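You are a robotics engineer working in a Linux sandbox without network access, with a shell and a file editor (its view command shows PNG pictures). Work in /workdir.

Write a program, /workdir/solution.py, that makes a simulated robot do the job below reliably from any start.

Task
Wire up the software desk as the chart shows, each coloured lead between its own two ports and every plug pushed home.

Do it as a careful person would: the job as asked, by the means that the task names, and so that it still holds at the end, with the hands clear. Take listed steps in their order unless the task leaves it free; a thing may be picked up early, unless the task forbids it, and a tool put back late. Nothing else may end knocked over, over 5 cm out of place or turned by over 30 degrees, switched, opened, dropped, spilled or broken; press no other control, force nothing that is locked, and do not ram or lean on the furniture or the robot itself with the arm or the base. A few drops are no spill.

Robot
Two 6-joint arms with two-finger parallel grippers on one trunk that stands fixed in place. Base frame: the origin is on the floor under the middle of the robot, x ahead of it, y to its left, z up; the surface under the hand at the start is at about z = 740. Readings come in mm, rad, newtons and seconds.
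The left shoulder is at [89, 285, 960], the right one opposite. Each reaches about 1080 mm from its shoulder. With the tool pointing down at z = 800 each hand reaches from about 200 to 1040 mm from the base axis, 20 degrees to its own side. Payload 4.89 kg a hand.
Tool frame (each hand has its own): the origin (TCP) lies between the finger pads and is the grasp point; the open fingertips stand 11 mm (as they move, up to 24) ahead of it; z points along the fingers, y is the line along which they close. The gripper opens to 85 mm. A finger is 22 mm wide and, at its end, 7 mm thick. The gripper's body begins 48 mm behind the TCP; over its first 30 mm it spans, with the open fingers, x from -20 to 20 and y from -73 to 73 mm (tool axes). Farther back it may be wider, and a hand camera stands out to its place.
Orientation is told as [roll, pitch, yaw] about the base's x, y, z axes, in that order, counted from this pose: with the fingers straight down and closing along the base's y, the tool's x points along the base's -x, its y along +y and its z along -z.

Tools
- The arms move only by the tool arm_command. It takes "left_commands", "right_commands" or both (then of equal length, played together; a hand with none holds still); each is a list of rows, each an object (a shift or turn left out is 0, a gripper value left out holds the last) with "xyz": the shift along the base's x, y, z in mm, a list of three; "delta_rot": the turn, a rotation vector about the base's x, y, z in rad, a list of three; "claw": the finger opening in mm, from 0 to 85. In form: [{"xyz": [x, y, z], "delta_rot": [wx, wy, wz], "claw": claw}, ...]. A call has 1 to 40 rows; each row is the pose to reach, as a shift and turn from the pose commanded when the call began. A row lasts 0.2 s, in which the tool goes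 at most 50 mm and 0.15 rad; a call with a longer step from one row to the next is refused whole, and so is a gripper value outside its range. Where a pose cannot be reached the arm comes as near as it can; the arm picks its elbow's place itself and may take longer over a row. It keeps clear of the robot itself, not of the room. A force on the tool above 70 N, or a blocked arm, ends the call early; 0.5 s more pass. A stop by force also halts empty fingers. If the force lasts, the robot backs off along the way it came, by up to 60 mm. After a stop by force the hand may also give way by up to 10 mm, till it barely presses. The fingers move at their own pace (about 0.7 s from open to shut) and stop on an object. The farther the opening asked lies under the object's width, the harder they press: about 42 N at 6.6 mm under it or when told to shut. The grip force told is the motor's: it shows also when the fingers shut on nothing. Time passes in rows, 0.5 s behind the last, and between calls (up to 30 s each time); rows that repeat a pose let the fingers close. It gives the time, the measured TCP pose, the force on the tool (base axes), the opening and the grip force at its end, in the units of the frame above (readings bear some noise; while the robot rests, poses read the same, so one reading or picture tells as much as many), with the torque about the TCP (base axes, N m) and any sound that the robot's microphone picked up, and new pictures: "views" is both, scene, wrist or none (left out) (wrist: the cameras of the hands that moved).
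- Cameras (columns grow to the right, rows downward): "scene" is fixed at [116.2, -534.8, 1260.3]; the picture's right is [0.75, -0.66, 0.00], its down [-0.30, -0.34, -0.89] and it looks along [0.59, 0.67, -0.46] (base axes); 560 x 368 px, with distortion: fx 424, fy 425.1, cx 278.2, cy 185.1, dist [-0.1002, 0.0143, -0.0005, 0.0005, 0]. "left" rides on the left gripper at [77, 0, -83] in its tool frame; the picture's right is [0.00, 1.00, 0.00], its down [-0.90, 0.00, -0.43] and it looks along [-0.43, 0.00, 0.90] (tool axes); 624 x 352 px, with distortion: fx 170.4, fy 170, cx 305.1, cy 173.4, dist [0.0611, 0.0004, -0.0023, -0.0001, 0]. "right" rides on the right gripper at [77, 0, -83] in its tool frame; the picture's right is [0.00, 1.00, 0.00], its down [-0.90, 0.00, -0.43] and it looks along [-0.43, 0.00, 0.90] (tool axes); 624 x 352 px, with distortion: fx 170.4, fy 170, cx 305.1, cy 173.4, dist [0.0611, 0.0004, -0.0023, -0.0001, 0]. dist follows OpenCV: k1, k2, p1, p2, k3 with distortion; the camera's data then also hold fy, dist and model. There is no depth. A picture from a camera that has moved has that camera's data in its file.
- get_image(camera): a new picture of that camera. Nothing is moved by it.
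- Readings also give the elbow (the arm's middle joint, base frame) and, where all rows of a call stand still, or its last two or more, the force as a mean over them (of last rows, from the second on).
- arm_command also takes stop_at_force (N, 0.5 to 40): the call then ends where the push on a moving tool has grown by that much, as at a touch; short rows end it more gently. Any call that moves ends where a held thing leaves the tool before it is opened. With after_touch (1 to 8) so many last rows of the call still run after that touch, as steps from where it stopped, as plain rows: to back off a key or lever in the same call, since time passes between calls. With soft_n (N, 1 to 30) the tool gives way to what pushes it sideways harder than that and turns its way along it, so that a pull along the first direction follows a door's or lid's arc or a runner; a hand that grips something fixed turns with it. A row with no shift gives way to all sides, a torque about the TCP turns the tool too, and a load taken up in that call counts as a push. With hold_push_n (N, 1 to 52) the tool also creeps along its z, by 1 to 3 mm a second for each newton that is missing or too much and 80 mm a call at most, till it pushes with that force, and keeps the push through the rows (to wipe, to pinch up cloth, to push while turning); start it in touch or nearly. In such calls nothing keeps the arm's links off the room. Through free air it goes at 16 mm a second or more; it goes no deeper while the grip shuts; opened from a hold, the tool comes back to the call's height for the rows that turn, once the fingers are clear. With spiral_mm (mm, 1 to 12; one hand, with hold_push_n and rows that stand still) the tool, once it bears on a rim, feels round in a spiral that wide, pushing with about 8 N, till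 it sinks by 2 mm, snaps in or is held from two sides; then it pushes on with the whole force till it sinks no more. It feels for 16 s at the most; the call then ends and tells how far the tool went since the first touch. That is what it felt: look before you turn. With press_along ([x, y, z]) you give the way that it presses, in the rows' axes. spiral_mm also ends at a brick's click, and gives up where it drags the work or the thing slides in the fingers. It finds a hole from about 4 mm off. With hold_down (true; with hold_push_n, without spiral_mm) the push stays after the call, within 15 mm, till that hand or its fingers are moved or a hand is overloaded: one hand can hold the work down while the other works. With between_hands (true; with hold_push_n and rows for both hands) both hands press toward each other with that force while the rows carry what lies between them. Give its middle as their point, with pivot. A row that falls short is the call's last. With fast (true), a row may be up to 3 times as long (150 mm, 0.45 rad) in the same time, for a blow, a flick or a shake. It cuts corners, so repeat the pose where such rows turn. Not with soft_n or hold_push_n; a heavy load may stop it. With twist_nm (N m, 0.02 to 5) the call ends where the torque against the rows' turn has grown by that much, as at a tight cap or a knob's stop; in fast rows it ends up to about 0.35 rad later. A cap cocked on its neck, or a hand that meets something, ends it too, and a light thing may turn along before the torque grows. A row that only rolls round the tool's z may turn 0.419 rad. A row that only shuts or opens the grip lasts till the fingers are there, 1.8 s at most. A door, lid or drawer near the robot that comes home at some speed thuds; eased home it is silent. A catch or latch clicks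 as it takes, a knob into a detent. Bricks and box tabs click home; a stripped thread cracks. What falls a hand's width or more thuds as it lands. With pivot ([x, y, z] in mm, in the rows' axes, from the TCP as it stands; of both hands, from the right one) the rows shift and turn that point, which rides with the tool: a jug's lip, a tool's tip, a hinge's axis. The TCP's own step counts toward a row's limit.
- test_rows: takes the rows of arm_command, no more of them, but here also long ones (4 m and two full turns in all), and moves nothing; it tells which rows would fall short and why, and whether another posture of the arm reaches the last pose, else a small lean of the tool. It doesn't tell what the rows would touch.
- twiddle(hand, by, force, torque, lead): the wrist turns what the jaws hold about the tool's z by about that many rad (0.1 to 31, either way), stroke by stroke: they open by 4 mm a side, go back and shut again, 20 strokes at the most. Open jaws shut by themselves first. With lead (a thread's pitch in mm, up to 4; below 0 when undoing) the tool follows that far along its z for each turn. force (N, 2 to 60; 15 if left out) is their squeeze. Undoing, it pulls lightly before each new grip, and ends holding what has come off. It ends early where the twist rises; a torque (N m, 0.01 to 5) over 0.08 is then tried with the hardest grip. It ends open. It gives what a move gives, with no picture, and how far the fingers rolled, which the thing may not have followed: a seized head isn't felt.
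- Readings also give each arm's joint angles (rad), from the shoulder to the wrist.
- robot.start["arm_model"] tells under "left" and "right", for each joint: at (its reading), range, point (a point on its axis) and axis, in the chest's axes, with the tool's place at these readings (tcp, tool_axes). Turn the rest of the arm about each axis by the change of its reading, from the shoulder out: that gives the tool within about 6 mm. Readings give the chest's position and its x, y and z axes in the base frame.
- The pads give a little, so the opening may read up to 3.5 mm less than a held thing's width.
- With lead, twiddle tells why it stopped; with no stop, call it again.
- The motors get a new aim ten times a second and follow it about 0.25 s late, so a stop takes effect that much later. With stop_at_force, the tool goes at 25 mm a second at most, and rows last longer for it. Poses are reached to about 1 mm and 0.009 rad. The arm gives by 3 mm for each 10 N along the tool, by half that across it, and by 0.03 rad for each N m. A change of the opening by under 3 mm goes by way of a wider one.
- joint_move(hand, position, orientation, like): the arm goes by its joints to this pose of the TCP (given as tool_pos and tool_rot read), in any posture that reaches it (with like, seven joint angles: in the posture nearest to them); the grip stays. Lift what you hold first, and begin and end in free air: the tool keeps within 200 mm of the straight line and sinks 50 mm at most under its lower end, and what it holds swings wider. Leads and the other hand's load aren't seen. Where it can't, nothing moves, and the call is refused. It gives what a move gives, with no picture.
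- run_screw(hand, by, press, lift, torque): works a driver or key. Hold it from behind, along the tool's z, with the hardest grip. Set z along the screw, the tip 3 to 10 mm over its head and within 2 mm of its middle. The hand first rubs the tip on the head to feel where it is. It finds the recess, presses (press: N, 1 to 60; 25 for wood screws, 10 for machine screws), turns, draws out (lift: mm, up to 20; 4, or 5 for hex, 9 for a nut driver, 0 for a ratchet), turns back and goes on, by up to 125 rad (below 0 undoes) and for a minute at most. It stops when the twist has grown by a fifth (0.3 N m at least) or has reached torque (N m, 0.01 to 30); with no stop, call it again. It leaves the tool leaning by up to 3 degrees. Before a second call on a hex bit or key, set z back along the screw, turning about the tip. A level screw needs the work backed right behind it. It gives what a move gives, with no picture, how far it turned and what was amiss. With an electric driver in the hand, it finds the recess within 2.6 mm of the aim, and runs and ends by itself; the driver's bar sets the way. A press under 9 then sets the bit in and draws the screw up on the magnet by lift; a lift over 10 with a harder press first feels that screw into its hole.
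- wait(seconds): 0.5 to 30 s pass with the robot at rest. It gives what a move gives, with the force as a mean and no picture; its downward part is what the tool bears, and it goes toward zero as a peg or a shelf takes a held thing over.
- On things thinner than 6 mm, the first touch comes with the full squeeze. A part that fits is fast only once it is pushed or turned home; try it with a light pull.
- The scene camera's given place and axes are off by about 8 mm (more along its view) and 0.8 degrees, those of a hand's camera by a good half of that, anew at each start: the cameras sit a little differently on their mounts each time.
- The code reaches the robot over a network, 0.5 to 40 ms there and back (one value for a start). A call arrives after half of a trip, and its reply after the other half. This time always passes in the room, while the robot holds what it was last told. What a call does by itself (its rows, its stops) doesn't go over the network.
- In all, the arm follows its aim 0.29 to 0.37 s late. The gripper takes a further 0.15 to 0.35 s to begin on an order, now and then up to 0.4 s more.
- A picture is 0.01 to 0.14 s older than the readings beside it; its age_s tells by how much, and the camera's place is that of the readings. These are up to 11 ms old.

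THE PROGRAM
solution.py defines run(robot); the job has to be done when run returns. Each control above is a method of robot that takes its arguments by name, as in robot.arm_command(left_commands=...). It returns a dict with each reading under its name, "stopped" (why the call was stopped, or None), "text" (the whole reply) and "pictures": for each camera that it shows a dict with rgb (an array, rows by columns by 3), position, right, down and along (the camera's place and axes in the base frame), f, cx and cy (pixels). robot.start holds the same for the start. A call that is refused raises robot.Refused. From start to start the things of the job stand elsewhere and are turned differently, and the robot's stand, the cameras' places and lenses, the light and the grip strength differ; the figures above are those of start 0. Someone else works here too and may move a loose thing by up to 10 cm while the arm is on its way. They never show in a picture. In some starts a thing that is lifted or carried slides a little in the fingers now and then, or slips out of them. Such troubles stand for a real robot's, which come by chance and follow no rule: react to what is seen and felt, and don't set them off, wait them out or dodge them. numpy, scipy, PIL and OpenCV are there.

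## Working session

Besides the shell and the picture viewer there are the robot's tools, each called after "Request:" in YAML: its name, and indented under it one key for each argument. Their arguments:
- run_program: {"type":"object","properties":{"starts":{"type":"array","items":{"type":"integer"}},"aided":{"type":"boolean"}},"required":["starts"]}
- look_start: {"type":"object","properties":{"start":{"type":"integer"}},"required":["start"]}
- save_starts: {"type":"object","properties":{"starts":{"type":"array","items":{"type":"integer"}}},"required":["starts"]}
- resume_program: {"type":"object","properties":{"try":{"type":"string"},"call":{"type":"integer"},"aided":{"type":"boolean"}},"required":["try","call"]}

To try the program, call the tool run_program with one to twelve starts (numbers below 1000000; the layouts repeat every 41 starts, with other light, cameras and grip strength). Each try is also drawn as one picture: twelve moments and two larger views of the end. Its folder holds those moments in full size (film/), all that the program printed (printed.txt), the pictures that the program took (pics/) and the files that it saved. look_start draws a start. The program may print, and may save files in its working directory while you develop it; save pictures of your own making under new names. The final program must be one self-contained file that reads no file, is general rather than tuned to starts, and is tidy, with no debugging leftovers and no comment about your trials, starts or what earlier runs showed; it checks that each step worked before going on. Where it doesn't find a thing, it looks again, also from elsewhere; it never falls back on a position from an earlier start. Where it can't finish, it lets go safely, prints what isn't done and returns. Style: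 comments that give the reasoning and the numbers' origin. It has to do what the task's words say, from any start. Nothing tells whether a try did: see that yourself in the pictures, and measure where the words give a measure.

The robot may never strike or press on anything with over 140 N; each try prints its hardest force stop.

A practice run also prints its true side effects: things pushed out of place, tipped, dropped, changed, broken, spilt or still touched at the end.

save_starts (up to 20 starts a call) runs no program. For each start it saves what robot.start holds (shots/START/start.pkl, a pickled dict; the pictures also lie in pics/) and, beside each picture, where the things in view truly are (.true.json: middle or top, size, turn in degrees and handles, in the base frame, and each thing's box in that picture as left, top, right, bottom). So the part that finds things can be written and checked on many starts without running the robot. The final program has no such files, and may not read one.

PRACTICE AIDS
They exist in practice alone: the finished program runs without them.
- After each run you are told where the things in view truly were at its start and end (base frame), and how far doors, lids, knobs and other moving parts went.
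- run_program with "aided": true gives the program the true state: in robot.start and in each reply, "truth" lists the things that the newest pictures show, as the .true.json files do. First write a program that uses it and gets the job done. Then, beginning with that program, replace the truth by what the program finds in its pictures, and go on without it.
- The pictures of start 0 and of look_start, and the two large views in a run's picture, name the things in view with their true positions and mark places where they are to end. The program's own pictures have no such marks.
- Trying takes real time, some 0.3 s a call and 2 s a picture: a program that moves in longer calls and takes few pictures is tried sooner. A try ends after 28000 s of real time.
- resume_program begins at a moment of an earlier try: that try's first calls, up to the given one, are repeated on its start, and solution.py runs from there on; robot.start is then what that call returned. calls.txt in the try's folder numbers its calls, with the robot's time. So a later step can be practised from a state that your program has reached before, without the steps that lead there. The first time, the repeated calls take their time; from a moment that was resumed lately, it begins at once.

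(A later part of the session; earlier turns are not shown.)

```bash
cd /workdir && ls && cat build.sh && cat dev.py && wc -l src/* && cat src/1_facts.py src/2_panel.py
```

```text
__pycache__
build.sh
dev.py
film.py
lib.py
mont.py
old
pics
runs
shots
solution.py
src
start0
t1.py
t2.py
t3.py
t4.py
t5.py
t6.py
t7.py
v
#!/bin/sh
cd /workdir; cat src/[1-6]*.py > solution.py; [ "$1" = final ] || cat dev.py $1 >> solution.py; python -m py_compile solution.py && wc -l solution.py


# ================= DEV ONLY =================
import pickle, time, traceback, builtins
_lines=[]
def print(*a):
    t=' '.join(map(str,a));_lines.append(t)
    if t.startswith(('The ','SUMM','Not done','Trace')): builtins.print(t[-600:])
class _Spy:
    def __init__(s, robot):
        s.r=robot; s.start=robot.start; s.Refused=robot.Refused; s.log=[]; s.n=0
    def arm_command(s, **a):
        r=s.r.arm_command(**a); s.n+=1
        q={k:v for k,v in r.items() if k not in('pictures','truth')}
        q['pictures']={c:{**p,'rgb':cv2.imencode('.png',np.asarray(p['rgb']))[1]} for c,p in r['pictures'].items()}
        q['args']=a; q['n']=s.n; s.log.append(q)
        ex=[l for l in r['text'].split('\n') if l.startswith(('heard','stopped','the left tool','the right tool','row ')) or 'short' in l]
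        ex=[l.replace('; the commanded pose is now the measured one','').replace('it sank and bears again, or is held from two sides','sank') for l in ex]
        if ex: print('     #%d'%s.n,' | '.join(ex)[:260])
        return r
def _wrap(cls,name,after):
    f=getattr(cls,name)
    def g(self,*a,**k):
        r=f(self,*a,**k); after(self,r,*a,**k); return r
    setattr(cls,name,g)
def _loc(j,p): return '(%d,%d,%d)'%tuple(np.round(j.panel.local(p)))
_rounds=[]
def _sv(j,r):
    _rounds.append((j.robot.robot.n,set(j.seated),{k:(p.colour,p.kind,p.middle,p.yaw,p.on_edge) for k,p in r[1].items()}))
    print('#%d t=%d seated'%(j.robot.robot.n,j.robot.reply['clock']),sorted(j.seated),'loose',' '.join('%d:%.2f'%(k,p.fit) for k,p in r[1].items()))
_wrap(Job,'survey',_sv)
_c=Job.connect
def _connect(j,hand,ob,plug,port,g):
    print('  connect',port,plug.colour,hand.side,_loc(j,plug.middle),'yaw %d %s| gap %.1f sweep %s back %.1f tilt %d sw %d open %d cost %.1f'%(np.degrees(plug.yaw),'EDGE'*plug.on_edge,g.gap,None if g.sweep is None else g.sweep[:2].round(),g.back,round(np.degrees(g.tilt)),round(np.degrees(g.swivel)),g.opening,g.cost))
    return _c(j,hand,ob,plug,port,g)
Job.connect=_connect
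_wrap(Job,'take',lambda j,r,h,pose,s:print('    take #%d'%j.robot.robot.n,r,'off',np.round(h.place-pose[0],1),'w',h.width,'F',j.robot.reply[h.side+'_wrist_force']))
_wrap(Job,'tow',lambda j,r,h,a,b:print('  TOW',_loc(j,a[0]),_loc(j,b[0]),r))
_wrap(Job,'insert',lambda j,r,h,plug,ready:print('    insert #%d'%j.robot.robot.n,r,'past home',np.round(h.place-ready[0]-(plug.tip+5)*j.panel.inward,1),'w',h.width))
_wrap(Job,'find_devices',lambda j,r:print('panel',j.panel.pose.round(3) if j.panel else None))
_run=run
def run(robot):
    spy=_Spy(robot); jobs=[]
    init=Job.__init__
    def keep(self,r): init(self,r); jobs.append(self)
    Job.__init__=keep
    t=time.time()
    try: _run(spy)
    except Exception: print(traceback.format_exc())
    finally:
        Job.__init__=init
        j=jobs[0]
        print('SUMMARY seated %d tries %s tows %s pops %d clock %d real %d cpu %d'%(len(j.seated),{k:v for k,v in j.tries.items() if v},{k:v for k,v in j.tows.items() if v},j.robot.heard.count('pop'),j.robot.reply['clock'],time.time()-t,time.process_time()))
        open('dev.txt','w').write('\n'.join(_lines)+'\n')
        pickle.dump((spy.log,j.panel.pose if j.panel else None,j.mounts,_rounds),open('log.pkl','wb'))
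   93 src/1_facts.py
  190 src/2_panel.py
  226 src/3_leads.py
  314 src/4_plan.py
  112 src/5_robot.py
  275 src/6_job.py
 1210 total
"""Wire up the software desk: six coloured leads, each between the two ports that the chart gives it.

The hand cameras first find the row of devices and, from its twelve ports, the errors of their own
mounts. Then one plug is dealt with per round: look at the desk from four places, choose a plug that
is free to grasp and won't bury another, carry it to its port and push it in until it snaps. Every
round starts from new pictures, so a lead that was moved, dropped or pulled out is simply found again.

Lengths are in mm, angles in rad, forces in N. Places on the desk are told as (u, out, height):
to the right of the first port, in front of the devices' faces, and above the desk top.
"""
import re
from functools import lru_cache, partial
from itertools import permutations, product

import cv2
import numpy as np
from scipy import ndimage
from scipy.optimize import least_squares
from scipy.spatial.distance import cdist
from scipy.spatial.transform import Rotation

# ---------------------------------------------------------------------------------------------------
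# The equipment. Sizes and colours are measured in hand-camera pictures; where it stands is found anew.
# ---------------------------------------------------------------------------------------------------
DESK_Z = 740.0  # as the robot's description gives it; a first guess that the calibration refines
DESK_U = (-52.0, 622.0)  # the bare wood; beyond it lie the mats of the neighbouring desks
DESK_OUT = 320.0  # the desk's near edge
PORT_HEIGHT = 32.0
IVORY, BLUE, SLATE, ORANGE = (205, 203, 190), (45, 90, 160), (52, 54, 56), (215, 100, 35)
RED, BLACK, WOOD = (200, 50, 45), (35, 35, 35), (200, 185, 145)

# Left edge, right edge, height and colour of supply, tester, speaker, flasher and hub. Their faces are flush.
DEVICES = [(-30, 76, 95, IVORY), (92, 268, 65, BLUE), (284, 376, 105, SLATE),
           (392, 488, 61, ORANGE), (504, 604, 61, IVORY)]

# Name, u, colour of the face, hole (diameter, or width and height) and colour of the disc round it.
PORTS = [("supply +", 0, IVORY, (5,), RED),
         ("supply -", 46, IVORY, (5,), BLACK),
         ("tester +", 114, BLUE, (5,), RED),
         ("tester -", 158, BLUE, (5,), BLACK),
         ("tester SERVICE", 202, BLUE, (13, 9.5), None),
         ("tester AUDIO", 246, BLUE, (4.4,), None),
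         ("speaker LINE", 308, SLATE, (4.4,), None),
         ("speaker 5V", 352, SLATE, (6.5,), None),
         ("flasher SERVICE", 417, ORANGE, (13, 9.5), None),
         ("flasher POWER", 463, ORANGE, (9.3, 3.5), None),
         ("hub 1", 530, IVORY, (13, 5.5), None),
         ("hub 2", 578, IVORY, (13, 5.5), None)]
PORT_U = np.array([port[1] for port in PORTS], float)

# The chart behind the devices: for each lead its two ports, left one first, and the plug that each takes.
CHART = {"red": {0: "banana", 2: "banana"},
         "black": {1: "banana", 3: "banana"},
         "blue": {4: "network", 8: "network"},
         "green": {5: "audio", 6: "audio"},
         "yellow": {7: "barrel", 10: "usb-a"},
         "white": {9: "usb-c", 11: "usb-a"}}
COLOUR_AT = {port: colour for colour, ends in CHART.items() for port in ends}

# Width, height and length of a plug's coloured body, and the length of the metal tip ahead of it.
KINDS = {"banana": (10, 10, 32, 17), "audio": (9, 9, 27, 14), "network": (14, 11, 28, 13),
         "barrel": (10, 10, 28, 10), "usb-a": (16, 8, 28, 9), "usb-c": (12, 6.5, 24, 7)}
SLEEVE = 10.0  # the stiff, tapered sleeve behind every body
CABLE = 4.0  # thickness of the cables

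# From the robot's description.
SIDES = ("left", "right")
UP = np.array([0.0, 0.0, 1.0])
FINGERS_DOWN = np.diag([-1.0, 1.0, -1.0])  # the tool's axes at roll = pitch = yaw = 0
CAMERA_AT = np.array([77.0, 0.0, -83.0])  # in the tool's axes
FINGERTIP = 24.0  # how far nearly shut fingers reach beyond the TCP
PAD = 11.0  # half a finger's width


def attitude(yaw, tilt):
    """The tool's axes with the fingers closing across the heading yaw and leaning forward by tilt."""
    return Rotation.from_euler("xyz", [0, -tilt, yaw]).as_matrix() @ FINGERS_DOWN


def heading(yaw):
    return np.array([np.cos(yaw), np.sin(yaw), 0.0])


def ramp(value, zero_at, one_at):
    """A soft threshold: 0 at zero_at and beyond, 1 at one_at and beyond."""
    return np.clip((value - zero_at) / (one_at - zero_at), 0, 1)


def tool_pose(reply, side):
    axes = Rotation.from_euler("xyz", reply[side + "_tool_rot"]).as_matrix() @ FINGERS_DOWN
    return np.array(reply[side + "_tool_pos"], float), axes


# ---------------------------------------------------------------------------------------------------
# Finding the devices and calibrating the hand cameras
# ---------------------------------------------------------------------------------------------------
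FINGER_ROW = 196  # below this row of a hand camera's picture the gripper itself comes into view
PORT_SCALE = 4  # samples per mm when a port is matched


class View:
    """A hand camera's picture and the place it was taken from."""

    def __init__(self, reply, side):
        self.side, self.picture = side, reply["pictures"][side]
        self.rgb = np.asarray(self.picture["rgb"])
        # The axes are told rounded, so they are made orthonormal again.
        a, _, b = np.linalg.svd(np.array([self.picture[name] for name in ("right", "down", "along")], float).T)
        self.told_axes = a @ b
        place, axes = tool_pose(reply, side)
        self.told_place = place + axes @ CAMERA_AT
        self.mount(np.zeros(6))

    def mount(self, error):
        """Correct the camera's pose by the shift and turn of its mount, both in its own axes."""
        self.place = self.told_place + self.told_axes @ error[:3]
        self.axes = self.told_axes @ Rotation.from_rotvec(error[3:]).as_matrix()
        return self

    def project(self, points):
        q = (points - self.place) @ self.axes
        depth = np.maximum(q[..., 2], 1.0)
        x, y = np.clip(q[..., 0] / depth, -4, 4), np.clip(q[..., 1] / depth, -4, 4)
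        k1, k2, p1, p2, k3 = self.picture["dist"]
        r2 = x * x + y * y
        radial = 1 + r2 * (k1 + r2 * (k2 + r2 * k3))
        column = self.picture["f"] * (x * radial + 2 * p1 * x * y + p2 * (r2 + 2 * x * x)) + self.picture["cx"]
        row = self.picture["fy"] * (y * radial + p1 * (r2 + 2 * y * y) + 2 * p2 * x * y) + self.picture["cy"]
        return np.stack([column, row], -1)

    def rays(self):
        """The line of sight of every pixel, in the base frame."""
        rows, columns = self.rgb.shape[:2]
        pixels = np.stack(np.meshgrid(np.arange(columns), np.arange(rows)), -1).astype(np.float32)
        p = self.picture
        lens = np.array([[p["f"], 0, p["cx"]], [0, p["fy"], p["cy"]], [0, 0, 1]])
        flat = cv2.undistortPoints(pixels.reshape(-1, 1, 2), lens, np.array(p["dist"], float))
        return np.dstack([flat.reshape(rows, columns, 2), np.ones((rows, columns))]) @ self.axes.T

    def sample(self, points, images, how=cv2.INTER_LINEAR):
        """What each of the images holds at a grid of points; 0 outside the picture."""
        pixels = self.project(points).astype(np.float32)
        return [cv2.remap(image, pixels, None, how) for image in images]

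    def shows(self, points, rows=FINGER_ROW):
        column, row = np.moveaxis(self.project(points), -1, 0)
        return (column > 1) & (column < self.rgb.shape[1] - 2) & (row > 1) & (row < rows)


class Panel:
    """The frame of the devices' faces, with its origin on the desk under the first port."""

    def __init__(self, x, y, desk_z, yaw):
        self.pose = np.array([x, y, desk_z, yaw], float)
        self.origin, self.desk_z, self.yaw = self.pose[:3], desk_z, yaw
        self.inward, self.along = heading(yaw), heading(yaw - np.pi / 2)

    def point(self, u, out, height):
        u, out, height = (np.asarray(a, float)[..., None] for a in np.broadcast_arrays(u, out, height))
        return self.origin + u * self.along - out * self.inward + height * UP

    def local(self, points):
        q = points - self.origin
        return q @ self.along, -q @ self.inward, q[..., 2]

    def port(self, port):
        return self.point(PORT_U[port], 0, PORT_HEIGHT)

    def camera_pose(self, u, out, height, yaw=0.0, tilt=0.0):
        """The tool pose that puts the hand's camera at this place; yaw and tilt in degrees."""
        axes = attitude(self.yaw + np.radians(yaw), np.radians(tilt))
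        return self.point(u, out, height) - axes @ CAMERA_AT, axes


def front_picture(u, height):
    """How the row of devices looks from the front."""
    picture = np.zeros(u.shape + (3,), np.float32) + np.float32((110, 100, 80))  # shade in the gaps
    for left, right, _, colour in DEVICES:
        picture[(u > left) & (u < right)] = colour
    for _, at, _, hole, disc in PORTS:
        if disc:
            picture[np.hypot(u - at, height - PORT_HEIGHT) < 9] = disc
        picture[(abs(u - at) < hole[0] / 2) & (abs(height - PORT_HEIGHT) < hole[-1] / 2)] = BLACK
    picture[height < 0] = WOOD
    return cv2.GaussianBlur(picture, (0, 0), 1.0)


def find_panel(view):
    """Try upright planes at many distances and turns, and slide the front picture along each.

    Returns the best panel, good to about 10 mm, and its correlation.
    """
    def search(distances, yaws, step):
        u, height = np.meshgrid(np.arange(-30, 606, step), np.arange(54, -19, -step))
        model = front_picture(u, height)
        wide_u, wide_height = np.meshgrid(np.arange(-540, 540, step), height[:, 0])
        image = cv2.GaussianBlur(view.rgb.astype(np.float32), (0, 0), step / 4)
        best = (-1.0, distances[0], yaws[0], 0.0)
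        for x, yaw in product(distances, yaws):
            points = Panel(x, 0, DESK_Z, yaw).point(wide_u, 0, wide_height)
            (strip,), shown = view.sample(points, [image]), view.shows(points, len(image))
            if shown.mean() > 0.2:
                strip[~shown] = strip[shown].mean(0)
                score = cv2.matchTemplate(strip, model, cv2.TM_CCOEFF_NORMED)[0]
                best = max(best, (score.max(), x, yaw, wide_u[0, score.argmax()] - u[0, 0]))
        return best

    _, x, yaw, _ = search(np.arange(650, 1050, 12), np.radians(np.arange(-24, 25, 3)), 6.0)
    score, x, yaw, shift = search(x + np.arange(-12, 13, 3), yaw + np.radians(np.arange(-3, 4)), 3.0)
    return Panel(*Panel(x, 0, DESK_Z, yaw).point(shift, 0, 0), yaw), score


def port_picture(port):
    """How an empty port looks from the front: a dark hole in a thin metal rim."""
    _, _, face, hole, disc = PORTS[port]
    half = (11, 11) if disc else (hole[0] / 2 + 4, hole[-1] / 2 + 4)
    u, height = np.meshgrid(*[np.arange(-int(a * PORT_SCALE), int(a * PORT_SCALE) + 1) / PORT_SCALE for a in half])
    if len(hole) == 1:
        outside = np.hypot(u, height) - hole[0] / 2
    else:
        outside = np.maximum(abs(u) - hole[0] / 2, abs(height) - hole[1] / 2)
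    picture = np.zeros(u.shape + (3,), np.float32) + np.float32(face)
    if disc:
        picture[np.hypot(u, height) < 9] = disc
    picture[outside < 0.9] = (140, 138, 130)
    picture[outside < 0] = (45, 42, 36)
    return cv2.GaussianBlur(picture, (0, 0), 0.4 * PORT_SCALE)


def find_port(view, panel, port, reach):
    """The pixel of a port's middle, looked for within reach of where it is expected, or None."""
    ray = panel.port(port) - view.place
    too_oblique = abs(ray @ panel.along) > 1.2 * (ray @ panel.inward)
    if too_oblique or not view.shows(panel.point(PORT_U[port] + np.array([-12, 12]), 0, PORT_HEIGHT + 8)).all():
        return None
    model = port_picture(port)
    half_height, half_u = (n // 2 + reach * PORT_SCALE for n in model.shape[:2])
    u, height = np.meshgrid(*[np.arange(-n, n + 1) / PORT_SCALE for n in (half_u, half_height)])
    patch, = view.sample(panel.point(PORT_U[port] + u, 0, PORT_HEIGHT + height), [view.rgb], cv2.INTER_CUBIC)
    score = cv2.matchTemplate(patch.astype(np.float32), model, cv2.TM_CCOEFF_NORMED)
    i, j = np.unravel_index(score.argmax(), score.shape)
    if score[i, j] < 0.6 or min(i, j) == 0 or max(i, j) == len(score) - 1:
        return None

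    def summit(a, b, c):  # of the parabola through three neighbouring scores
        return 0.5 * (a - c) / min(a - 2 * b + c, -1e-9)

    du = (j + summit(*score[i, j - 1:j + 2])) / PORT_SCALE - reach
    dh = (i + summit(*score[i - 1:i + 2, j])) / PORT_SCALE - reach
    return view.project(panel.point(PORT_U[port] + du, 0, PORT_HEIGHT + dh))


def calibrate(views, panel, mounts, reaches):
    """Fit the panel's pose and both cameras' mounts to the ports in the views, once for each reach.

    Returns them, the number of sightings of the camera with the fewest, and the median miss in pixels.
    """
    # The stated errors of a hand camera (about 4 mm, 0.008 rad) and of the desk's height act as weak
    # priors, weighed against the 0.15 px to which a port is located.
    spread = np.tile([4, 4, 4, 0.008, 0.008, 0.008], len(SIDES))
    for reach in reaches:
        sightings = []
        for view in views:
            found = {port: find_port(view.mount(mounts[view.side]), panel, port, reach) for port in COLOUR_AT}
            found = {port: pixel for port, pixel in found.items() if pixel is not None}
            if found:
                sightings.append((view, PORT_U[list(found)], np.array(list(found.values()))))
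        if not sightings:
            return panel, mounts, 0, np.inf

        def misses(x):
            trial, errors = Panel(*x[:4]), dict(zip(SIDES, x[4:].reshape(-1, 6)))
            pixels = [(view.mount(errors[view.side]).project(trial.point(u, 0, PORT_HEIGHT)) - seen).ravel()
                      for view, u, seen in sightings]
            return np.concatenate(pixels + [0.15 * x[4:] / spread, [0.15 * (x[2] - DESK_Z) / 0.3]])

        fit = least_squares(misses, np.concatenate([panel.pose] + [mounts[side] for side in SIDES]),
                            loss="soft_l1", f_scale=0.2, x_scale="jac")
        panel, mounts = Panel(*fit.x[:4]), dict(zip(SIDES, fit.x[4:].reshape(-1, 6)))
    counts = [sum(len(u) for view, u, _ in sightings if view.side == side) for side in SIDES]
    return panel, mounts, min(counts), np.median(np.hypot(*fit.fun[:2 * sum(counts)].reshape(-1, 2).T))
```

```bash
cd /workdir && cat src/3_leads.py src/4_plan.py
```

```text
# ---------------------------------------------------------------------------------------------------
# Seeing plugs and cables
# ---------------------------------------------------------------------------------------------------
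SURE_FIT, LEAST_FIT = 0.8, 0.55  # a plug in full view fits its outline to 0.9; bare cable to under 0.5


class DeskView(View):
    """A view of the desk, with a map (0 to 1) of each lead's colour and of where the view can be used."""

    def __init__(self, reply, side, panel, mount):
        super().__init__(reply, side)
        self.sight = rays = self.mount(mount).rays()
        down = np.minimum(rays[..., 2], -1e-3)
        u, out, _ = panel.local(self.place + rays * ((panel.desk_z - self.place[2]) / down)[..., None])
        # The devices and the gripper share colours with the leads, and very slanted rays show little.
        usable = (out > 1) & (abs(rays @ panel.along) < -1.2 * down)
        usable[FINGER_ROW:] = False
        self.usable = usable.astype(np.float32)
        self.wood = usable & (u > DESK_U[0]) & (u < DESK_U[1]) & (out < DESK_OUT)

        # Dividing by the wood's own colour takes out the light and the camera's cast.
        image = cv2.GaussianBlur(self.rgb.astype(np.float32), (0, 0), 0.6)
        image /= np.median(image[self.wood if self.wood.any() else usable], axis=0)
        r, g, b = np.moveaxis(image, -1, 0)
        top = image.max(-1)
        # The local brightness, so that the arm's soft shadow counts neither as black nor against white.
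        shade = np.clip(cv2.medianBlur(np.uint8(np.clip(top * 128, 0, 255)), 41) / np.float32(128), 0.6, 1.3)
        # Each ramp runs from just above what wood gives to what the middle of a cable gives.
        maps = {"red": ramp((r - np.maximum(g, b)) / (r + 0.1), 0.08, 0.5),
                "green": ramp((g - np.maximum(r, b)) / (g + 0.1), 0.04, 0.34),
                "blue": ramp((b - r) / (b + 0.1), 0.2, 0.6),
                "yellow": np.minimum(ramp((np.minimum(r, g) - b) / (g + 0.1), 0.08, 0.5),
                                     ramp(r / (g + 0.01), 0.5, 0.9))}
        coloured = np.max(list(maps.values()), axis=0)
        maps["black"] = ramp(top / shade, 0.66, 0.36) * ramp(coloured, 0.5, 0)
        # White is brighter and bluer than wood; so is the blurred rim of a blue lead.
        rim = np.ones((3, 3), np.uint8)
        maps["white"] = (np.minimum(ramp(b / shade, 1.0, 1.3), ramp(b - r, 0, 0.16))
                         * (1 - cv2.dilate(maps["blue"], rim)))
        self.maps = {colour: m.astype(np.float32) for colour, m in maps.items()}
        # Where another lead shows, this one may lie hidden under it: such pixels carry no weight.
        self.weights = {}
        for colour, own in self.maps.items():
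            others = cv2.dilate(np.max([m for name, m in self.maps.items() if name != colour], axis=0), rim)
            self.weights[colour] = self.usable * np.maximum(own, ramp(others, 0.8, 0.1))

    def pixel_size(self, points):
        return np.linalg.norm(points - self.place, axis=-1) / self.picture["f"]


def sample_all(views, points, colour):
    """The colour's map and its weight at a grid of points, each stacked over the views."""
    return np.array([view.sample(points, [view.maps[colour], view.weights[colour]]) for view in views]).swapaxes(0, 1)


class Plug:
    """A level plug, told by the middle of its body and the heading of its tip. A flat one may lie on its edge."""

    def __init__(self, colour, kind, middle, yaw, on_edge=False):
        self.colour, self.kind, self.on_edge, self.fit = colour, kind, on_edge, 0.0
        self.middle, self.yaw = np.array(middle, float), (yaw + np.pi) % (2 * np.pi) - np.pi
        self.ahead, self.left = heading(yaw), heading(yaw + np.pi / 2)
        self.width, self.height, self.length, self.tip = KINDS[kind]
        if on_edge:
            self.width, self.height = self.height, self.width

    def moved(self, shift, turn=0.0):
        return Plug(self.colour, self.kind, self.middle + shift, self.yaw + turn, self.on_edge)

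    def point(self, along, across=0.0, up=0.0):
        along, across, up = (np.asarray(a, float)[..., None] for a in np.broadcast_arrays(along, across, up))
        return self.middle + along * self.ahead + across * self.left + up * UP

    def local(self, points):
        q = points - self.middle
        return q @ self.ahead, q @ self.left, q[..., 2]


def seated_plug(panel, port):
    """The plug as it stands when it is home: the front of its body against the face."""
    kind = CHART[COLOUR_AT[port]][port]
    return Plug(COLOUR_AT[port], kind, panel.point(PORT_U[port], KINDS[kind][2] / 2, PORT_HEIGHT), panel.yaw)


class Silhouettes:
    """What the three sharpest views show of one colour round a point, to fit a plug's outline to."""

    def __init__(self, views, colour, around):
        x, y = np.meshgrid(*[np.arange(-42, 42.1, 1.25)] * 2)
        points = around + np.dstack([x, y, 0 * x])
        views = [view for view in views if view.sample(points, [view.usable])[0].mean() > 0.25] or views
        columns = []
        for view in sorted(views, key=lambda view: view.pixel_size(around))[:3]:
            seen, weight = view.sample(points, [view.maps[colour], view.weights[colour]])
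            slope = (points - view.place) / (around[2] - view.place[2])
            blur = np.full(x.shape, max(1.0, 1.3 * view.pixel_size(around)))
            columns.append(np.dstack([points, slope, seen, weight, blur]).reshape(-1, 9))
        self.samples = np.concatenate(columns)  # a row for each line of sight

    @staticmethod
    def outside(samples, plug):
        """How far each line of sight passes outside body, sleeve and cable, and how far behind the body."""
        axes = np.array([plug.ahead, plug.left]).T
        slope = samples[:, 3:6] @ axes
        x, y = ((samples[:, :3] - plug.middle) @ axes + (plug.middle[2] - samples[:, 2:3]) * slope).T
        # The body is cut at three heights, a little inside its blurred edges.
        body = np.min([np.maximum(abs(x + dz * slope[:, 0]) - plug.length / 2,
                                  abs(y + dz * slope[:, 1]) - plug.width / 2 + 0.5)
                       for dz in (1 - plug.height / 2, 0, plug.height / 2 - 1)], axis=0)
        behind = -x - plug.length / 2
        radius = np.interp(behind, [0, SLEEVE, SLEEVE + 1], [3.0, 2.5, CABLE / 2]) * np.hypot(1, slope[:, 1])
        return np.minimum(body, np.maximum(abs(y) - radius, -behind)), behind

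    def near(self, plug):
        """The samples on the plug and in a margin round it, as far back as its cable is surely straight."""
        outside, behind = self.outside(self.samples, plug)
        return self.samples[(outside < 6) & (behind < SLEEVE + 8)]

    def drawn(self, samples, plug):
        return ramp(self.outside(samples, plug)[0] / samples[:, 8], 1, -1)

    def score(self, plug):
        """Nearly 1 for a perfect match; what is hidden or out of view is no evidence and costs a little."""
        samples = self.near(plug)
        drawn, seen, weight = self.drawn(samples, plug), samples[:, 6], samples[:, 7]
        area, shown = np.sum(drawn ** 2) + 1, np.sum(weight * drawn ** 2)
        doubt = 0.03 * area
        return 1 - (np.sum(weight * (drawn - seen) ** 2) + doubt) / (shown + doubt) - 0.15 * (1 - shown / area)

    def fit(self, start):
        """The best plug near the plug start. Its height is held lightly, as one view cannot tell it."""
        plug = start
        for _ in range(2):
            samples = self.near(plug)

            def misses(change):
                trial = plug.moved(change[:3], change[3])
                return np.append(samples[:, 7] * (self.drawn(samples, trial) - samples[:, 6]),
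                                 0.7 * (trial.middle[2] - start.middle[2]))

            change = least_squares(misses, np.zeros(4), x_scale=[1, 1, 1, 0.1], max_nfev=12, xtol=1e-3, ftol=1e-3).x
            plug = plug.moved(change[:3], change[3])
        plug.fit = self.score(plug)
        return plug


def refit(views, plug):
    """The plug as these views show it, starting from where it is believed to be."""
    return Silhouettes(views, plug.colour, plug.middle).fit(plug)


def plug_candidates(views, panel, colour, kinds):
    """Fit the kinds wherever the colour lies thicker on the desk than a cable, but is no mat."""
    u, out = np.meshgrid(np.arange(DESK_U[0] - 60, DESK_U[1] + 60, 1.5), np.arange(4, DESK_OUT, 1.5))
    points = panel.point(u, out, 5)
    seen, weight = sample_all(views, points, colour)
    mean = (seen * weight).sum(0) / (weight.sum(0) + 0.1)
    # Blurred by 6 mm, a cable leaves 0.27 and the slimmest plug 0.5.
    thick = cv2.GaussianBlur(mean, (0, 0), 4.0) * (cv2.blur(mean, (33, 33)) < 0.45)
    peaks = np.argwhere((thick == ndimage.maximum_filter(thick, 13)) & (thick > 0.31))
    candidates = []
    for peak in sorted(map(tuple, peaks), key=lambda peak: -thick[peak])[:6]:
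        silhouettes, fits = Silhouettes(views, colour, points[peak]), []
        for kind in sorted(set(kinds)):
            width, height = KINDS[kind][:2]
            flat = Plug(colour, kind, panel.point(u[peak], out[peak], height / 2), 0.0)
            flat = max((flat.moved(0, yaw) for yaw in np.radians(np.arange(0, 360, 15))), key=silhouettes.score)
            fits.append(max((silhouettes.fit(flat.moved(0, turn)) for turn in (0, np.pi)), key=lambda p: p.fit))
            if width != height and fits[-1].fit < 0.9:
                middle = np.append(fits[-1].middle[:2], panel.desk_z + width / 2)
                fits.append(silhouettes.fit(Plug(colour, kind, middle, fits[-1].yaw, on_edge=True)))
                fits[-1].fit -= 0.04  # plugs seldom come to lie so
        best = max(plug.fit for plug in fits)
        for plug in fits:
            if plug.fit > best - 0.06:  # else it is clearly the other kind
                # What lies on a neighbouring desk is less likely to be ours.
                plug.fit -= 0.15 * ramp(max(DESK_U[0] - u[peak], u[peak] - DESK_U[1]), 5, 25)
                candidates.append(plug)
    return candidates


def find_loose_plugs(views, panel, colour, ports):
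    """The plugs for these open ports of one lead, as {port: plug}. One that isn't found is left out."""
    kinds = [CHART[colour][port] for port in ports]
    candidates = [plug for plug in plug_candidates(views, panel, colour, kinds) if plug.fit > LEAST_FIT]
    best, best_fit = {}, 0.0
    for choice in permutations(candidates + [None] * len(ports), len(ports)):
        found = {port: plug for port, plug in zip(ports, choice) if plug}
        plugs = list(found.values())
        if any(plug.kind != CHART[colour][port] for port, plug in found.items()):
            continue
        if len(plugs) == 2:
            gap = plugs[1].middle - plugs[0].middle
            # Of two like plugs the left one goes to the left port, so that the lead isn't crossed.
            if np.linalg.norm(gap) < 12 or (kinds[0] == kinds[1] and gap @ panel.along < 0):
                continue
        if sum(plug.fit for plug in plugs) > best_fit:
            best, best_fit = found, sum(plug.fit for plug in plugs)
    return best


def find_cables(views, panel):
    """For each colour the points of its lead, one for each 2 x 2 mm of desk that it lies on or arches over.

    A pixel of a lead is put at the height along its line of sight at which the other views agree best.
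    Each part of the desk is taken from the nearest view.
    """
    heights = np.arange(CABLE / 2, PORT_HEIGHT + 6, 2.0)
    cables = {}
    for colour in CHART:
        cells = {}
        for view in views:
            rays = view.sight[(view.maps[colour] > 0.45) & view.wood]
            if not len(rays):
                continue
            points = view.place + rays[:, None] * ((panel.desk_z + heights - view.place[2]) / rays[:, 2:])[..., None]
            seen, weight = sample_all([other for other in views if other is not view] or views, points, colour)
            agreed = ((seen * weight).sum(0) + 0.1) / (weight.sum(0) + 0.3) - 0.004 * heights  # in doubt, low
            points = points[np.arange(len(points)), agreed.argmax(1)][agreed.max(1) > 0.25]
            nearest = np.min([np.where(other.shows(points), other.pixel_size(points), np.inf) for other in views], 0)
            for point in points[view.pixel_size(points) < 1.03 * nearest]:
                cells[tuple(point[:2] // 2)] = point
        cables[colour] = np.reshape(list(cells.values()), (-1, 3))
    return cables


# ---------------------------------------------------------------------------------------------------
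# Choosing a grasp and an order. Costs share one scale: 1 is a nuisance, 10 a good chance of trouble.
# ---------------------------------------------------------------------------------------------------
TOW_ABOVE = 20.0  # a plug whose best grasp costs more is first drawn into the open by its cable
IMPOSSIBLE = 100.0
LOW_GAP, HIGH_GAP = 0.5, CABLE + 0.4  # under the fingertips: just off the desk, or just over a cable on it
ARM_BASE = {"left": np.array([60.0, 420.0]), "right": np.array([60.0, -420.0])}  # from the arm model


def beyond_gripper(points, pose, opening):
    """How far each point lies outside a box model of the gripper and its camera, and its tool x and y.

    The widths are those of the robot's description, filled in from pictures of the fingers. The
    model only widens away from the fingertips, so it also holds for the way in along the fingers.
    """
    x, y, z = ((points - pose[0]) @ pose[1]).T
    half_y = np.interp(z, [-68, -27, -10, 13, 14, FINGERTIP], [65, *(opening / 2 + np.array([32, 16, 13, 8, 7]))])
    half_x = np.interp(z, [-80, -78, -16, -14, 13, 14], [38, 20, 20, 13.5, 13.5, PAD])
    half_x = np.where((x > 0) & (z < -60), 97, half_x)
    return np.max([abs(x) - half_x, abs(y) - half_y, z - FINGERTIP], axis=0), x, y


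def overreach(side, place, tilt):
    """How far a place lies beyond easy reach. The arm is straight at 923 mm, and 4 mm later per degree of lean."""
    return np.linalg.norm(place[:2] - ARM_BASE[side]) - 900 - 4 * np.degrees(tilt)


def fingers_at(panel, spot, yaw, tilt, gap):
    """The tool pose whose pads are centred on spot, with their lower corner at gap above the desk."""
    axes = attitude(yaw, tilt)
    z = panel.desk_z + gap + FINGERTIP * np.cos(tilt) + PAD * np.sin(tilt)
    return spot - axes[:, 2] * (z - spot[2]) / np.cos(tilt), axes


def top_of(panel, plug):
    """The height of the plug's upper side. Under 2 mm the measured lift off the desk is mere noise."""
    lift = plug.middle[2] - plug.height / 2 - panel.desk_z
    return plug.height + (lift if lift > 2 else 0.0)


class Grasp:
    """A way to take a plug from above.

    back is the way from the body's front to the pads' middle. The fingers lean by tilt, and do so
    again at the port, so that the plug is level there. They may come down turned by swivel against
    the plug, which they then turn into line as they shut. With a sweep they first come down shut,
    shifted by that much, and move in just over the plug, pushing a cable that covers it ahead of them.
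    """

    def __init__(self, back, tilt, gap, swivel, opening):
        self.back, self.tilt, self.gap, self.swivel, self.opening = back, tilt, gap, swivel, opening
        self.sweep, self.cost = None, IMPOSSIBLE

    def spot(self, plug):
        return plug.point(plug.length / 2 - self.back)

    def pose(self, panel, plug):
        return fingers_at(panel, self.spot(plug), plug.yaw + self.swivel, self.tilt, self.gap)

    def skimming_pose(self, panel, plug):
        return fingers_at(panel, self.spot(plug), plug.yaw + self.swivel, 0.0, top_of(panel, plug) + 1)

    def home_pose(self, panel, plug, port, held_at):
        """The tool pose at which the plug is home in the port, if it was grasped with the TCP at held_at."""
        ahead = self.back + (self.spot(plug) - held_at) @ heading(plug.yaw + self.swivel)
        above = held_at[2] - (panel.desk_z + top_of(panel, plug) - plug.height / 2)
        return panel.port(port) - ahead * panel.inward + above * UP, attitude(panel.yaw, self.tilt)


class Obstacles:
    """What the gripper must keep clear of: devices and seated plugs for certain, cables if it can."""

    def __init__(self, panel, seated, cables):
        self.panel, self.seated, self.cables = panel, set(seated), cables
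        faces = [panel.point(*np.ix_(np.linspace(left, right, 25), [0], np.linspace(0, top, 14)))
                 for left, right, top, _ in DEVICES]
        plugs = [plug.point(*np.ix_(np.linspace(plug.length / 2, -plug.length / 2 - SLEEVE, 8),
                                    np.array([-0.5, 0.5]) * plug.width, np.array([-0.5, 0.5]) * plug.height))
                 for plug in (seated_plug(panel, port) for port in seated)]
        self.solids = np.concatenate([points.reshape(-1, 3) for points in faces + plugs])

    def solids_near(self, place):
        return self.solids[np.linalg.norm(self.solids[:, :2] - place[:2], axis=1) < 150]

    def other_leads(self, colour):
        return np.concatenate([points for name, points in self.cables.items() if name != colour])

    def cables_near(self, plug):
        """The cable points round a plug, without the plug itself and the start of its own cable."""
        along, across, up = plug.local(self.cables[plug.colour])
        own = (abs(across) < plug.width / 2 + 6) & (along < plug.length / 2 + plug.tip + 5) & (up < plug.height / 2 + 6)
        points = np.concatenate([self.cables[plug.colour][~own], self.other_leads(plug.colour)])
        return points[np.linalg.norm(points - plug.middle, axis=1) < 75]

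    @staticmethod
    def solid_cost(solids, pose, opening):
        """Poses are reached to 1 mm or so, and 8 N from above knock a seated plug out."""
        gap = beyond_gripper(solids, pose, opening)[0].min(initial=np.inf)
        return IMPOSSIBLE if gap < 2 else 3 * np.exp((2 - gap) / 3)

    def cable_cost(self, cables, pose, opening, gap):
        """A point stands for about 1 mm of cable, so a cable along the whole pad makes some 25 points.

        Between the fingers it would be taken along, and under them it keeps them off the desk, unless
        they stay above it. One in the air is just bent aside, which matters only close behind its plug.
        """
        outside, x, y = beyond_gripper(cables, pose, opening)
        _, out, height = self.panel.local(cables)
        between = 0.8 * ramp(abs(y), opening / 2 + 2, opening / 2 - 1) * ramp(abs(x), PAD + 4, PAD)
        touched = ramp(outside, 3, 0) * np.where(height < 10, 0.3, 0.1 + 0.4 * ramp(out, 70, 50))
        reached = 0.1 + 0.9 * ramp(height, gap - 1, gap + 2) if gap > CABLE else 1.0
        return np.sum(np.maximum(between, touched) * reached)


def direct_grasp(obstacles, cables, plug, port, side):
    """Of about a thousand ways to come straight down on the plug, the safest both there and at the port."""
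    panel = obstacles.panel
    solids, port_solids = obstacles.solids_near(plug.middle), obstacles.solids_near(panel.port(port))
    best = Grasp(16.5, 0.0, LOW_GAP, 0.0, plug.width + 10)
    # At 16.5 mm the pads stay 5.5 mm short of the face when the plug is home.
    for gap, back, tilt in product((LOW_GAP, HIGH_GAP), np.arange(16.5, plug.length + 1, 3.0),
                                   np.radians([0, 5, 10, 15, 21])):
        # The length over which the pads' leaning lower edge overlaps the body's side by 2 mm.
        overlapping = (top_of(panel, plug) - 2 - gap) / max(np.tan(tilt), 1e-3)
        contact = min(back + PAD, plug.length) - max(back - PAD, back + PAD - overlapping)
        grasp = Grasp(back, tilt, gap, 0.0, plug.width)
        place = grasp.pose(panel, plug)[0]
        home = grasp.home_pose(panel, plug, port, place)
        cost = (0.25 * (2 * PAD - contact) + (2 + 3 * ramp(top_of(panel, plug), 9, 6.5)) * (gap > LOW_GAP)
                + obstacles.solid_cost(port_solids, home, plug.width) * (not plug.on_edge)
                + 0.4 * max(0, overreach(side, place, tilt), overreach(side, home[0], tilt)))
        if contact < 9 or cost >= best.cost:
            continue
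        for swivel, play in product(np.radians([0, 10, -10, 20, -20]), (10, 14, 6)):
            opening = KINDS[plug.kind][0] + play + 2 * PAD * np.tan(abs(swivel))
            grasp = Grasp(back, tilt, gap, swivel, opening)
            grasp.cost = cost + 0.15 * abs(np.degrees(swivel)) + {10: 0, 14: 0.3, 6: 1.5}[play]
            if grasp.cost < best.cost:
                pose = grasp.pose(panel, plug)
                grasp.cost += obstacles.solid_cost(solids, pose, opening) + obstacles.cable_cost(cables, pose, opening, gap)
                best = min(best, grasp, key=lambda g: g.cost)
    return best


def sweeping_grasp(obstacles, cables, plug, port, side):
    """A grasp that first pushes aside the cable that lies over the plug, or None if there is no such."""
    panel, top = obstacles.panel, top_of(obstacles.panel, plug)
    along, across, _ = plug.local(cables)
    height = panel.local(cables)[2]
    near = (abs(along + 4) < plug.length / 2 + 8) & (abs(across) < plug.width / 2 + 10)
    covering = cables[near & (height > top - 1), :2]
    if len(covering) < 4:
        return None
    # Where that cable slopes down beside the plug it is drawn along as well.
    swept = near & (height > CABLE + 1)
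    grasp = direct_grasp(obstacles, cables[~swept], plug, port, side)
    course = np.linalg.svd(covering - covering.mean(0))[2][0]
    place, axes = grasp.skimming_pose(panel, plug)
    solids, high = obstacles.solids_near(place), cables[height > top - 2]
    entries = []
    for way, turn in product((12, 17, 22, 28, 35, 43), np.radians(np.arange(0, 360, 22.5))):
        outward = heading(plug.yaw + turn)
        glancing = abs(outward[:2] @ course)
        if glancing < 0.75:
            pose = place + way * outward, axes
            # Pushed toward the rear the cable is best out of the way: it then can't hang on the tip.
            cost = (0.08 * way + 4 * glancing - np.cos(turn) + np.sum(ramp(beyond_gripper(high, pose, 0)[0], 4, 1))
                    + max(obstacles.solid_cost(solids, (place + part * way * outward, axes), 0) for part in (0, 0.5, 1)))
            entries.append((cost, way * outward))
    cost, grasp.sweep = min(entries, key=lambda entry: entry[0])
    grasp.cost += 5 + cost
    return grasp


def best_grasp(obstacles, plug, port, side):
    cables = obstacles.cables_near(plug)
    direct = direct_grasp(obstacles, cables, plug, port, side)
    sweeping = sweeping_grasp(obstacles, cables, plug, port, side) if direct.cost > 6 else None
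    return sweeping if sweeping and sweeping.cost < direct.cost else direct


def way_from_under(obstacles, plug, grasp):
    """How far a grasped plug must be drawn back before it can rise without taking anything along on its front."""
    points = np.concatenate([obstacles.cables_near(plug), obstacles.solids_near(plug.middle)])
    along, across, up = plug.local(points)
    pads, end = plug.length / 2 - grasp.back + PAD, plug.length / 2 + plug.tip
    pushed_forward = grasp.sweep is not None and grasp.sweep @ plug.ahead < -3
    over = (abs(across) < plug.width / 2 + 2) & (up > 2) & (along > pads - 2 * PAD * pushed_forward) & (along < end + 2)
    return end + 5 - along[over].min() if over.sum() > 2 else 0.0


def expected_cable(panel, ends):
    """The course of a lead between two (u, out): two legs of 152 mm that meet in a bend of 22 mm radius."""
    left, right = sorted(ends)
    middle, half = (left[0] + right[0]) / 2, (right[0] - left[0]) / 2
    bend = (left[1] + right[1]) / 2 + np.sqrt(max(152 ** 2 - (half - 22) ** 2, 0))
    corners = np.array([left, (middle - 22, bend), (middle, bend + 25), (middle + 22, bend), right])
    u, out = (np.interp(np.linspace(0, 4, 100), range(5), values) for values in corners.T)
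    return panel.point(u, out, 15)


def hindrance(obstacles, loose, colour, newly_seated, port):
    """What the lead of this colour is expected to cost the plug for port, once newly_seated of its ends are in."""
    panel, plug = obstacles.panel, loose[port]
    u, out, _ = panel.local(plug.middle)
    # A seated plug stands out by 42 mm with its sleeve, at a height where the gripper is 2 x 27 mm wide.
    cost = sum(25 * ramp(abs(u - PORT_U[end]), 42, 30) * ramp(out, 68, 48) for end in newly_seated)
    if colour == plug.colour:
        for end in newly_seated:
            # A lead is stiff: one end moved toward the other shoves it along, one moved away only swings it.
            start = panel.local(loose[end].middle)[0]
            toward = (PORT_U[end] - start) * np.sign(u - start)
            cost += 10 * ramp(toward, -20, 40) + 2 * ramp(out, 70, 40) * ramp(-toward, 0, 100)
        return cost
    plugged = [end for end in CHART[colour] if end in newly_seated or end in obstacles.seated]
    if newly_seated:
        ends = [(PORT_U[end], 40.0) if end in plugged or end not in loose
                else panel.local(loose[end].point(-25))[:2] for end in CHART[colour]]
        points, doubt = expected_cable(panel, ends), 4 + 0.08 * out  # friction leaves the bend 20 mm off or so
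    else:
        points, doubt = obstacles.cables[colour], 0.0
    if not len(points):
        return cost
    miss = cdist(points[:, :2], plug.point([-8, 0, 8])[:, :2]).min() - plug.width / 2
    spread = np.hypot(6, doubt)
    cost += (14 if plugged else 4) * (6 / spread) ** 0.7 * np.exp(-0.5 * (max(miss, 0) / spread) ** 2)
    # A lead that is taken from under another hooks round it, and its other end is thrown about.
    own = obstacles.cables[plug.colour]
    own = own[np.linalg.norm(own - plug.middle, axis=1) < 140]
    if plugged and len(own):
        cost += 2 * ramp(cdist(points[:, :2], own[:, :2]).min(), 20, 5)
    return cost


def next_port(obstacles, loose, costs_now):
    """The port to begin with in the order that lets the leads hinder each other least."""
    hinders = lru_cache(maxsize=None)(partial(hindrance, obstacles, loose))

    def beginning_with(port, waiting):
        done = frozenset(loose) - waiting
        return sum(hinders(colour, done.intersection(CHART[colour]), port) for colour in CHART) + cheapest(waiting - {port})

    @lru_cache(maxsize=None)
    def cheapest(waiting):
        return min((beginning_with(port, waiting) for port in waiting), default=0.0)

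    return min(costs_now, key=lambda port: costs_now[port] + beginning_with(port, frozenset(loose)))


def crowding(obstacles, plug):
    """The cost of leaving a plug at this place: it wants 25 mm of bare desk round it, away from the ports."""
    u, out, _ = obstacles.panel.local(plug.middle)
    if not (DESK_U[0] + 10 < u < DESK_U[1] - 10 and out < DESK_OUT - 70):
        return IMPOSSIBLE
    room = cdist(obstacles.other_leads(plug.colour)[:, :2], plug.point([-10, 0, 15])[:, :2]).min(initial=np.inf)
    return 10 * ramp(room - plug.width / 2, 25, 3) + 30 * ramp(out, 85, 45)


def free_place(obstacles, plug):
    """A place close by where a held plug can be laid down in the open."""
    places = [plug.moved(way * heading(turn))
              for way, turn in product((0, 25, 50, 75), np.radians(np.arange(0, 360, 30)))]
    return min(places, key=lambda place: crowding(obstacles, place) + 0.06 * np.linalg.norm(place.middle - plug.middle))


def follow_cable(plug, points, length=150, step=6.0):
    """Places along the plug's cable and the heading toward the plug at each, from the end of the sleeve on."""
    place, yaw, trail, unseen = plug.point(-plug.length / 2 - SLEEVE), plug.yaw, [], 0
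    for _ in range(int(length / step)):
        q = points - place
        back, aside = -q @ heading(yaw), q @ heading(yaw + np.pi / 2)
        ahead = (back > step / 2) & (back < 2.5 * step) & (abs(aside) < 3 + 0.5 * back) & (abs(q[:, 2]) < 10)
        unseen = 0 if ahead.sum() > 2 else unseen + 1
        if unseen > 4:  # up to 25 mm may lie hidden under other leads
            break
        if not unseen:
            yaw -= np.arctan2(aside[ahead].mean(), back[ahead].mean())
        place = place - step * heading(yaw)
        if not unseen:
            trail.append((place, yaw))
    return trail


def plan_tow(obstacles, plug):
    """Where to pinch the cable of a plug that can't be grasped, and where to draw it so that it can.

    Returns the tool poses of both, or None. The plug trails after the fingers at a fixed distance.
    """
    panel, opening = obstacles.panel, CABLE + 10

    def fingers(spot, yaw):
        pose = fingers_at(panel, spot, yaw, 0.0, LOW_GAP)
        return pose, obstacles.solid_cost(obstacles.solids_near(spot), pose, opening)

    pinches = []
    for spot, yaw in follow_cable(plug, obstacles.cables[plug.colour])[2:]:
        pose, cost = fingers(spot, yaw)
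        cost += obstacles.cable_cost(obstacles.other_leads(plug.colour), pose, opening, LOW_GAP)
        pinches.append((cost + 0.03 * np.linalg.norm(spot - plug.middle), spot, yaw, pose))
    if not pinches or min(pinch[0] for pinch in pinches) > TOW_ABOVE:
        return None
    _, spot, yaw, pinch = min(pinches, key=lambda pinch: pinch[0])
    tows = []
    for way, turn in product((40, 60, 80, 105), np.radians(np.arange(-90, 91, 22.5))):
        goal = spot - way * heading(yaw + turn)
        towed_yaw = np.arctan2(*(plug.middle - goal)[1::-1])
        middle = goal + np.linalg.norm(plug.middle - spot) * heading(towed_yaw)
        pose, cost = fingers(goal, towed_yaw)
        if panel.local(goal)[1] < DESK_OUT - 15:
            tows.append((cost + 0.03 * way + crowding(obstacles, Plug(plug.colour, plug.kind, middle, towed_yaw)), pose))
    cost, goal = min(tows, key=lambda tow: tow[0], default=(IMPOSSIBLE, None))
    return (pinch, goal) if cost < IMPOSSIBLE else None
```

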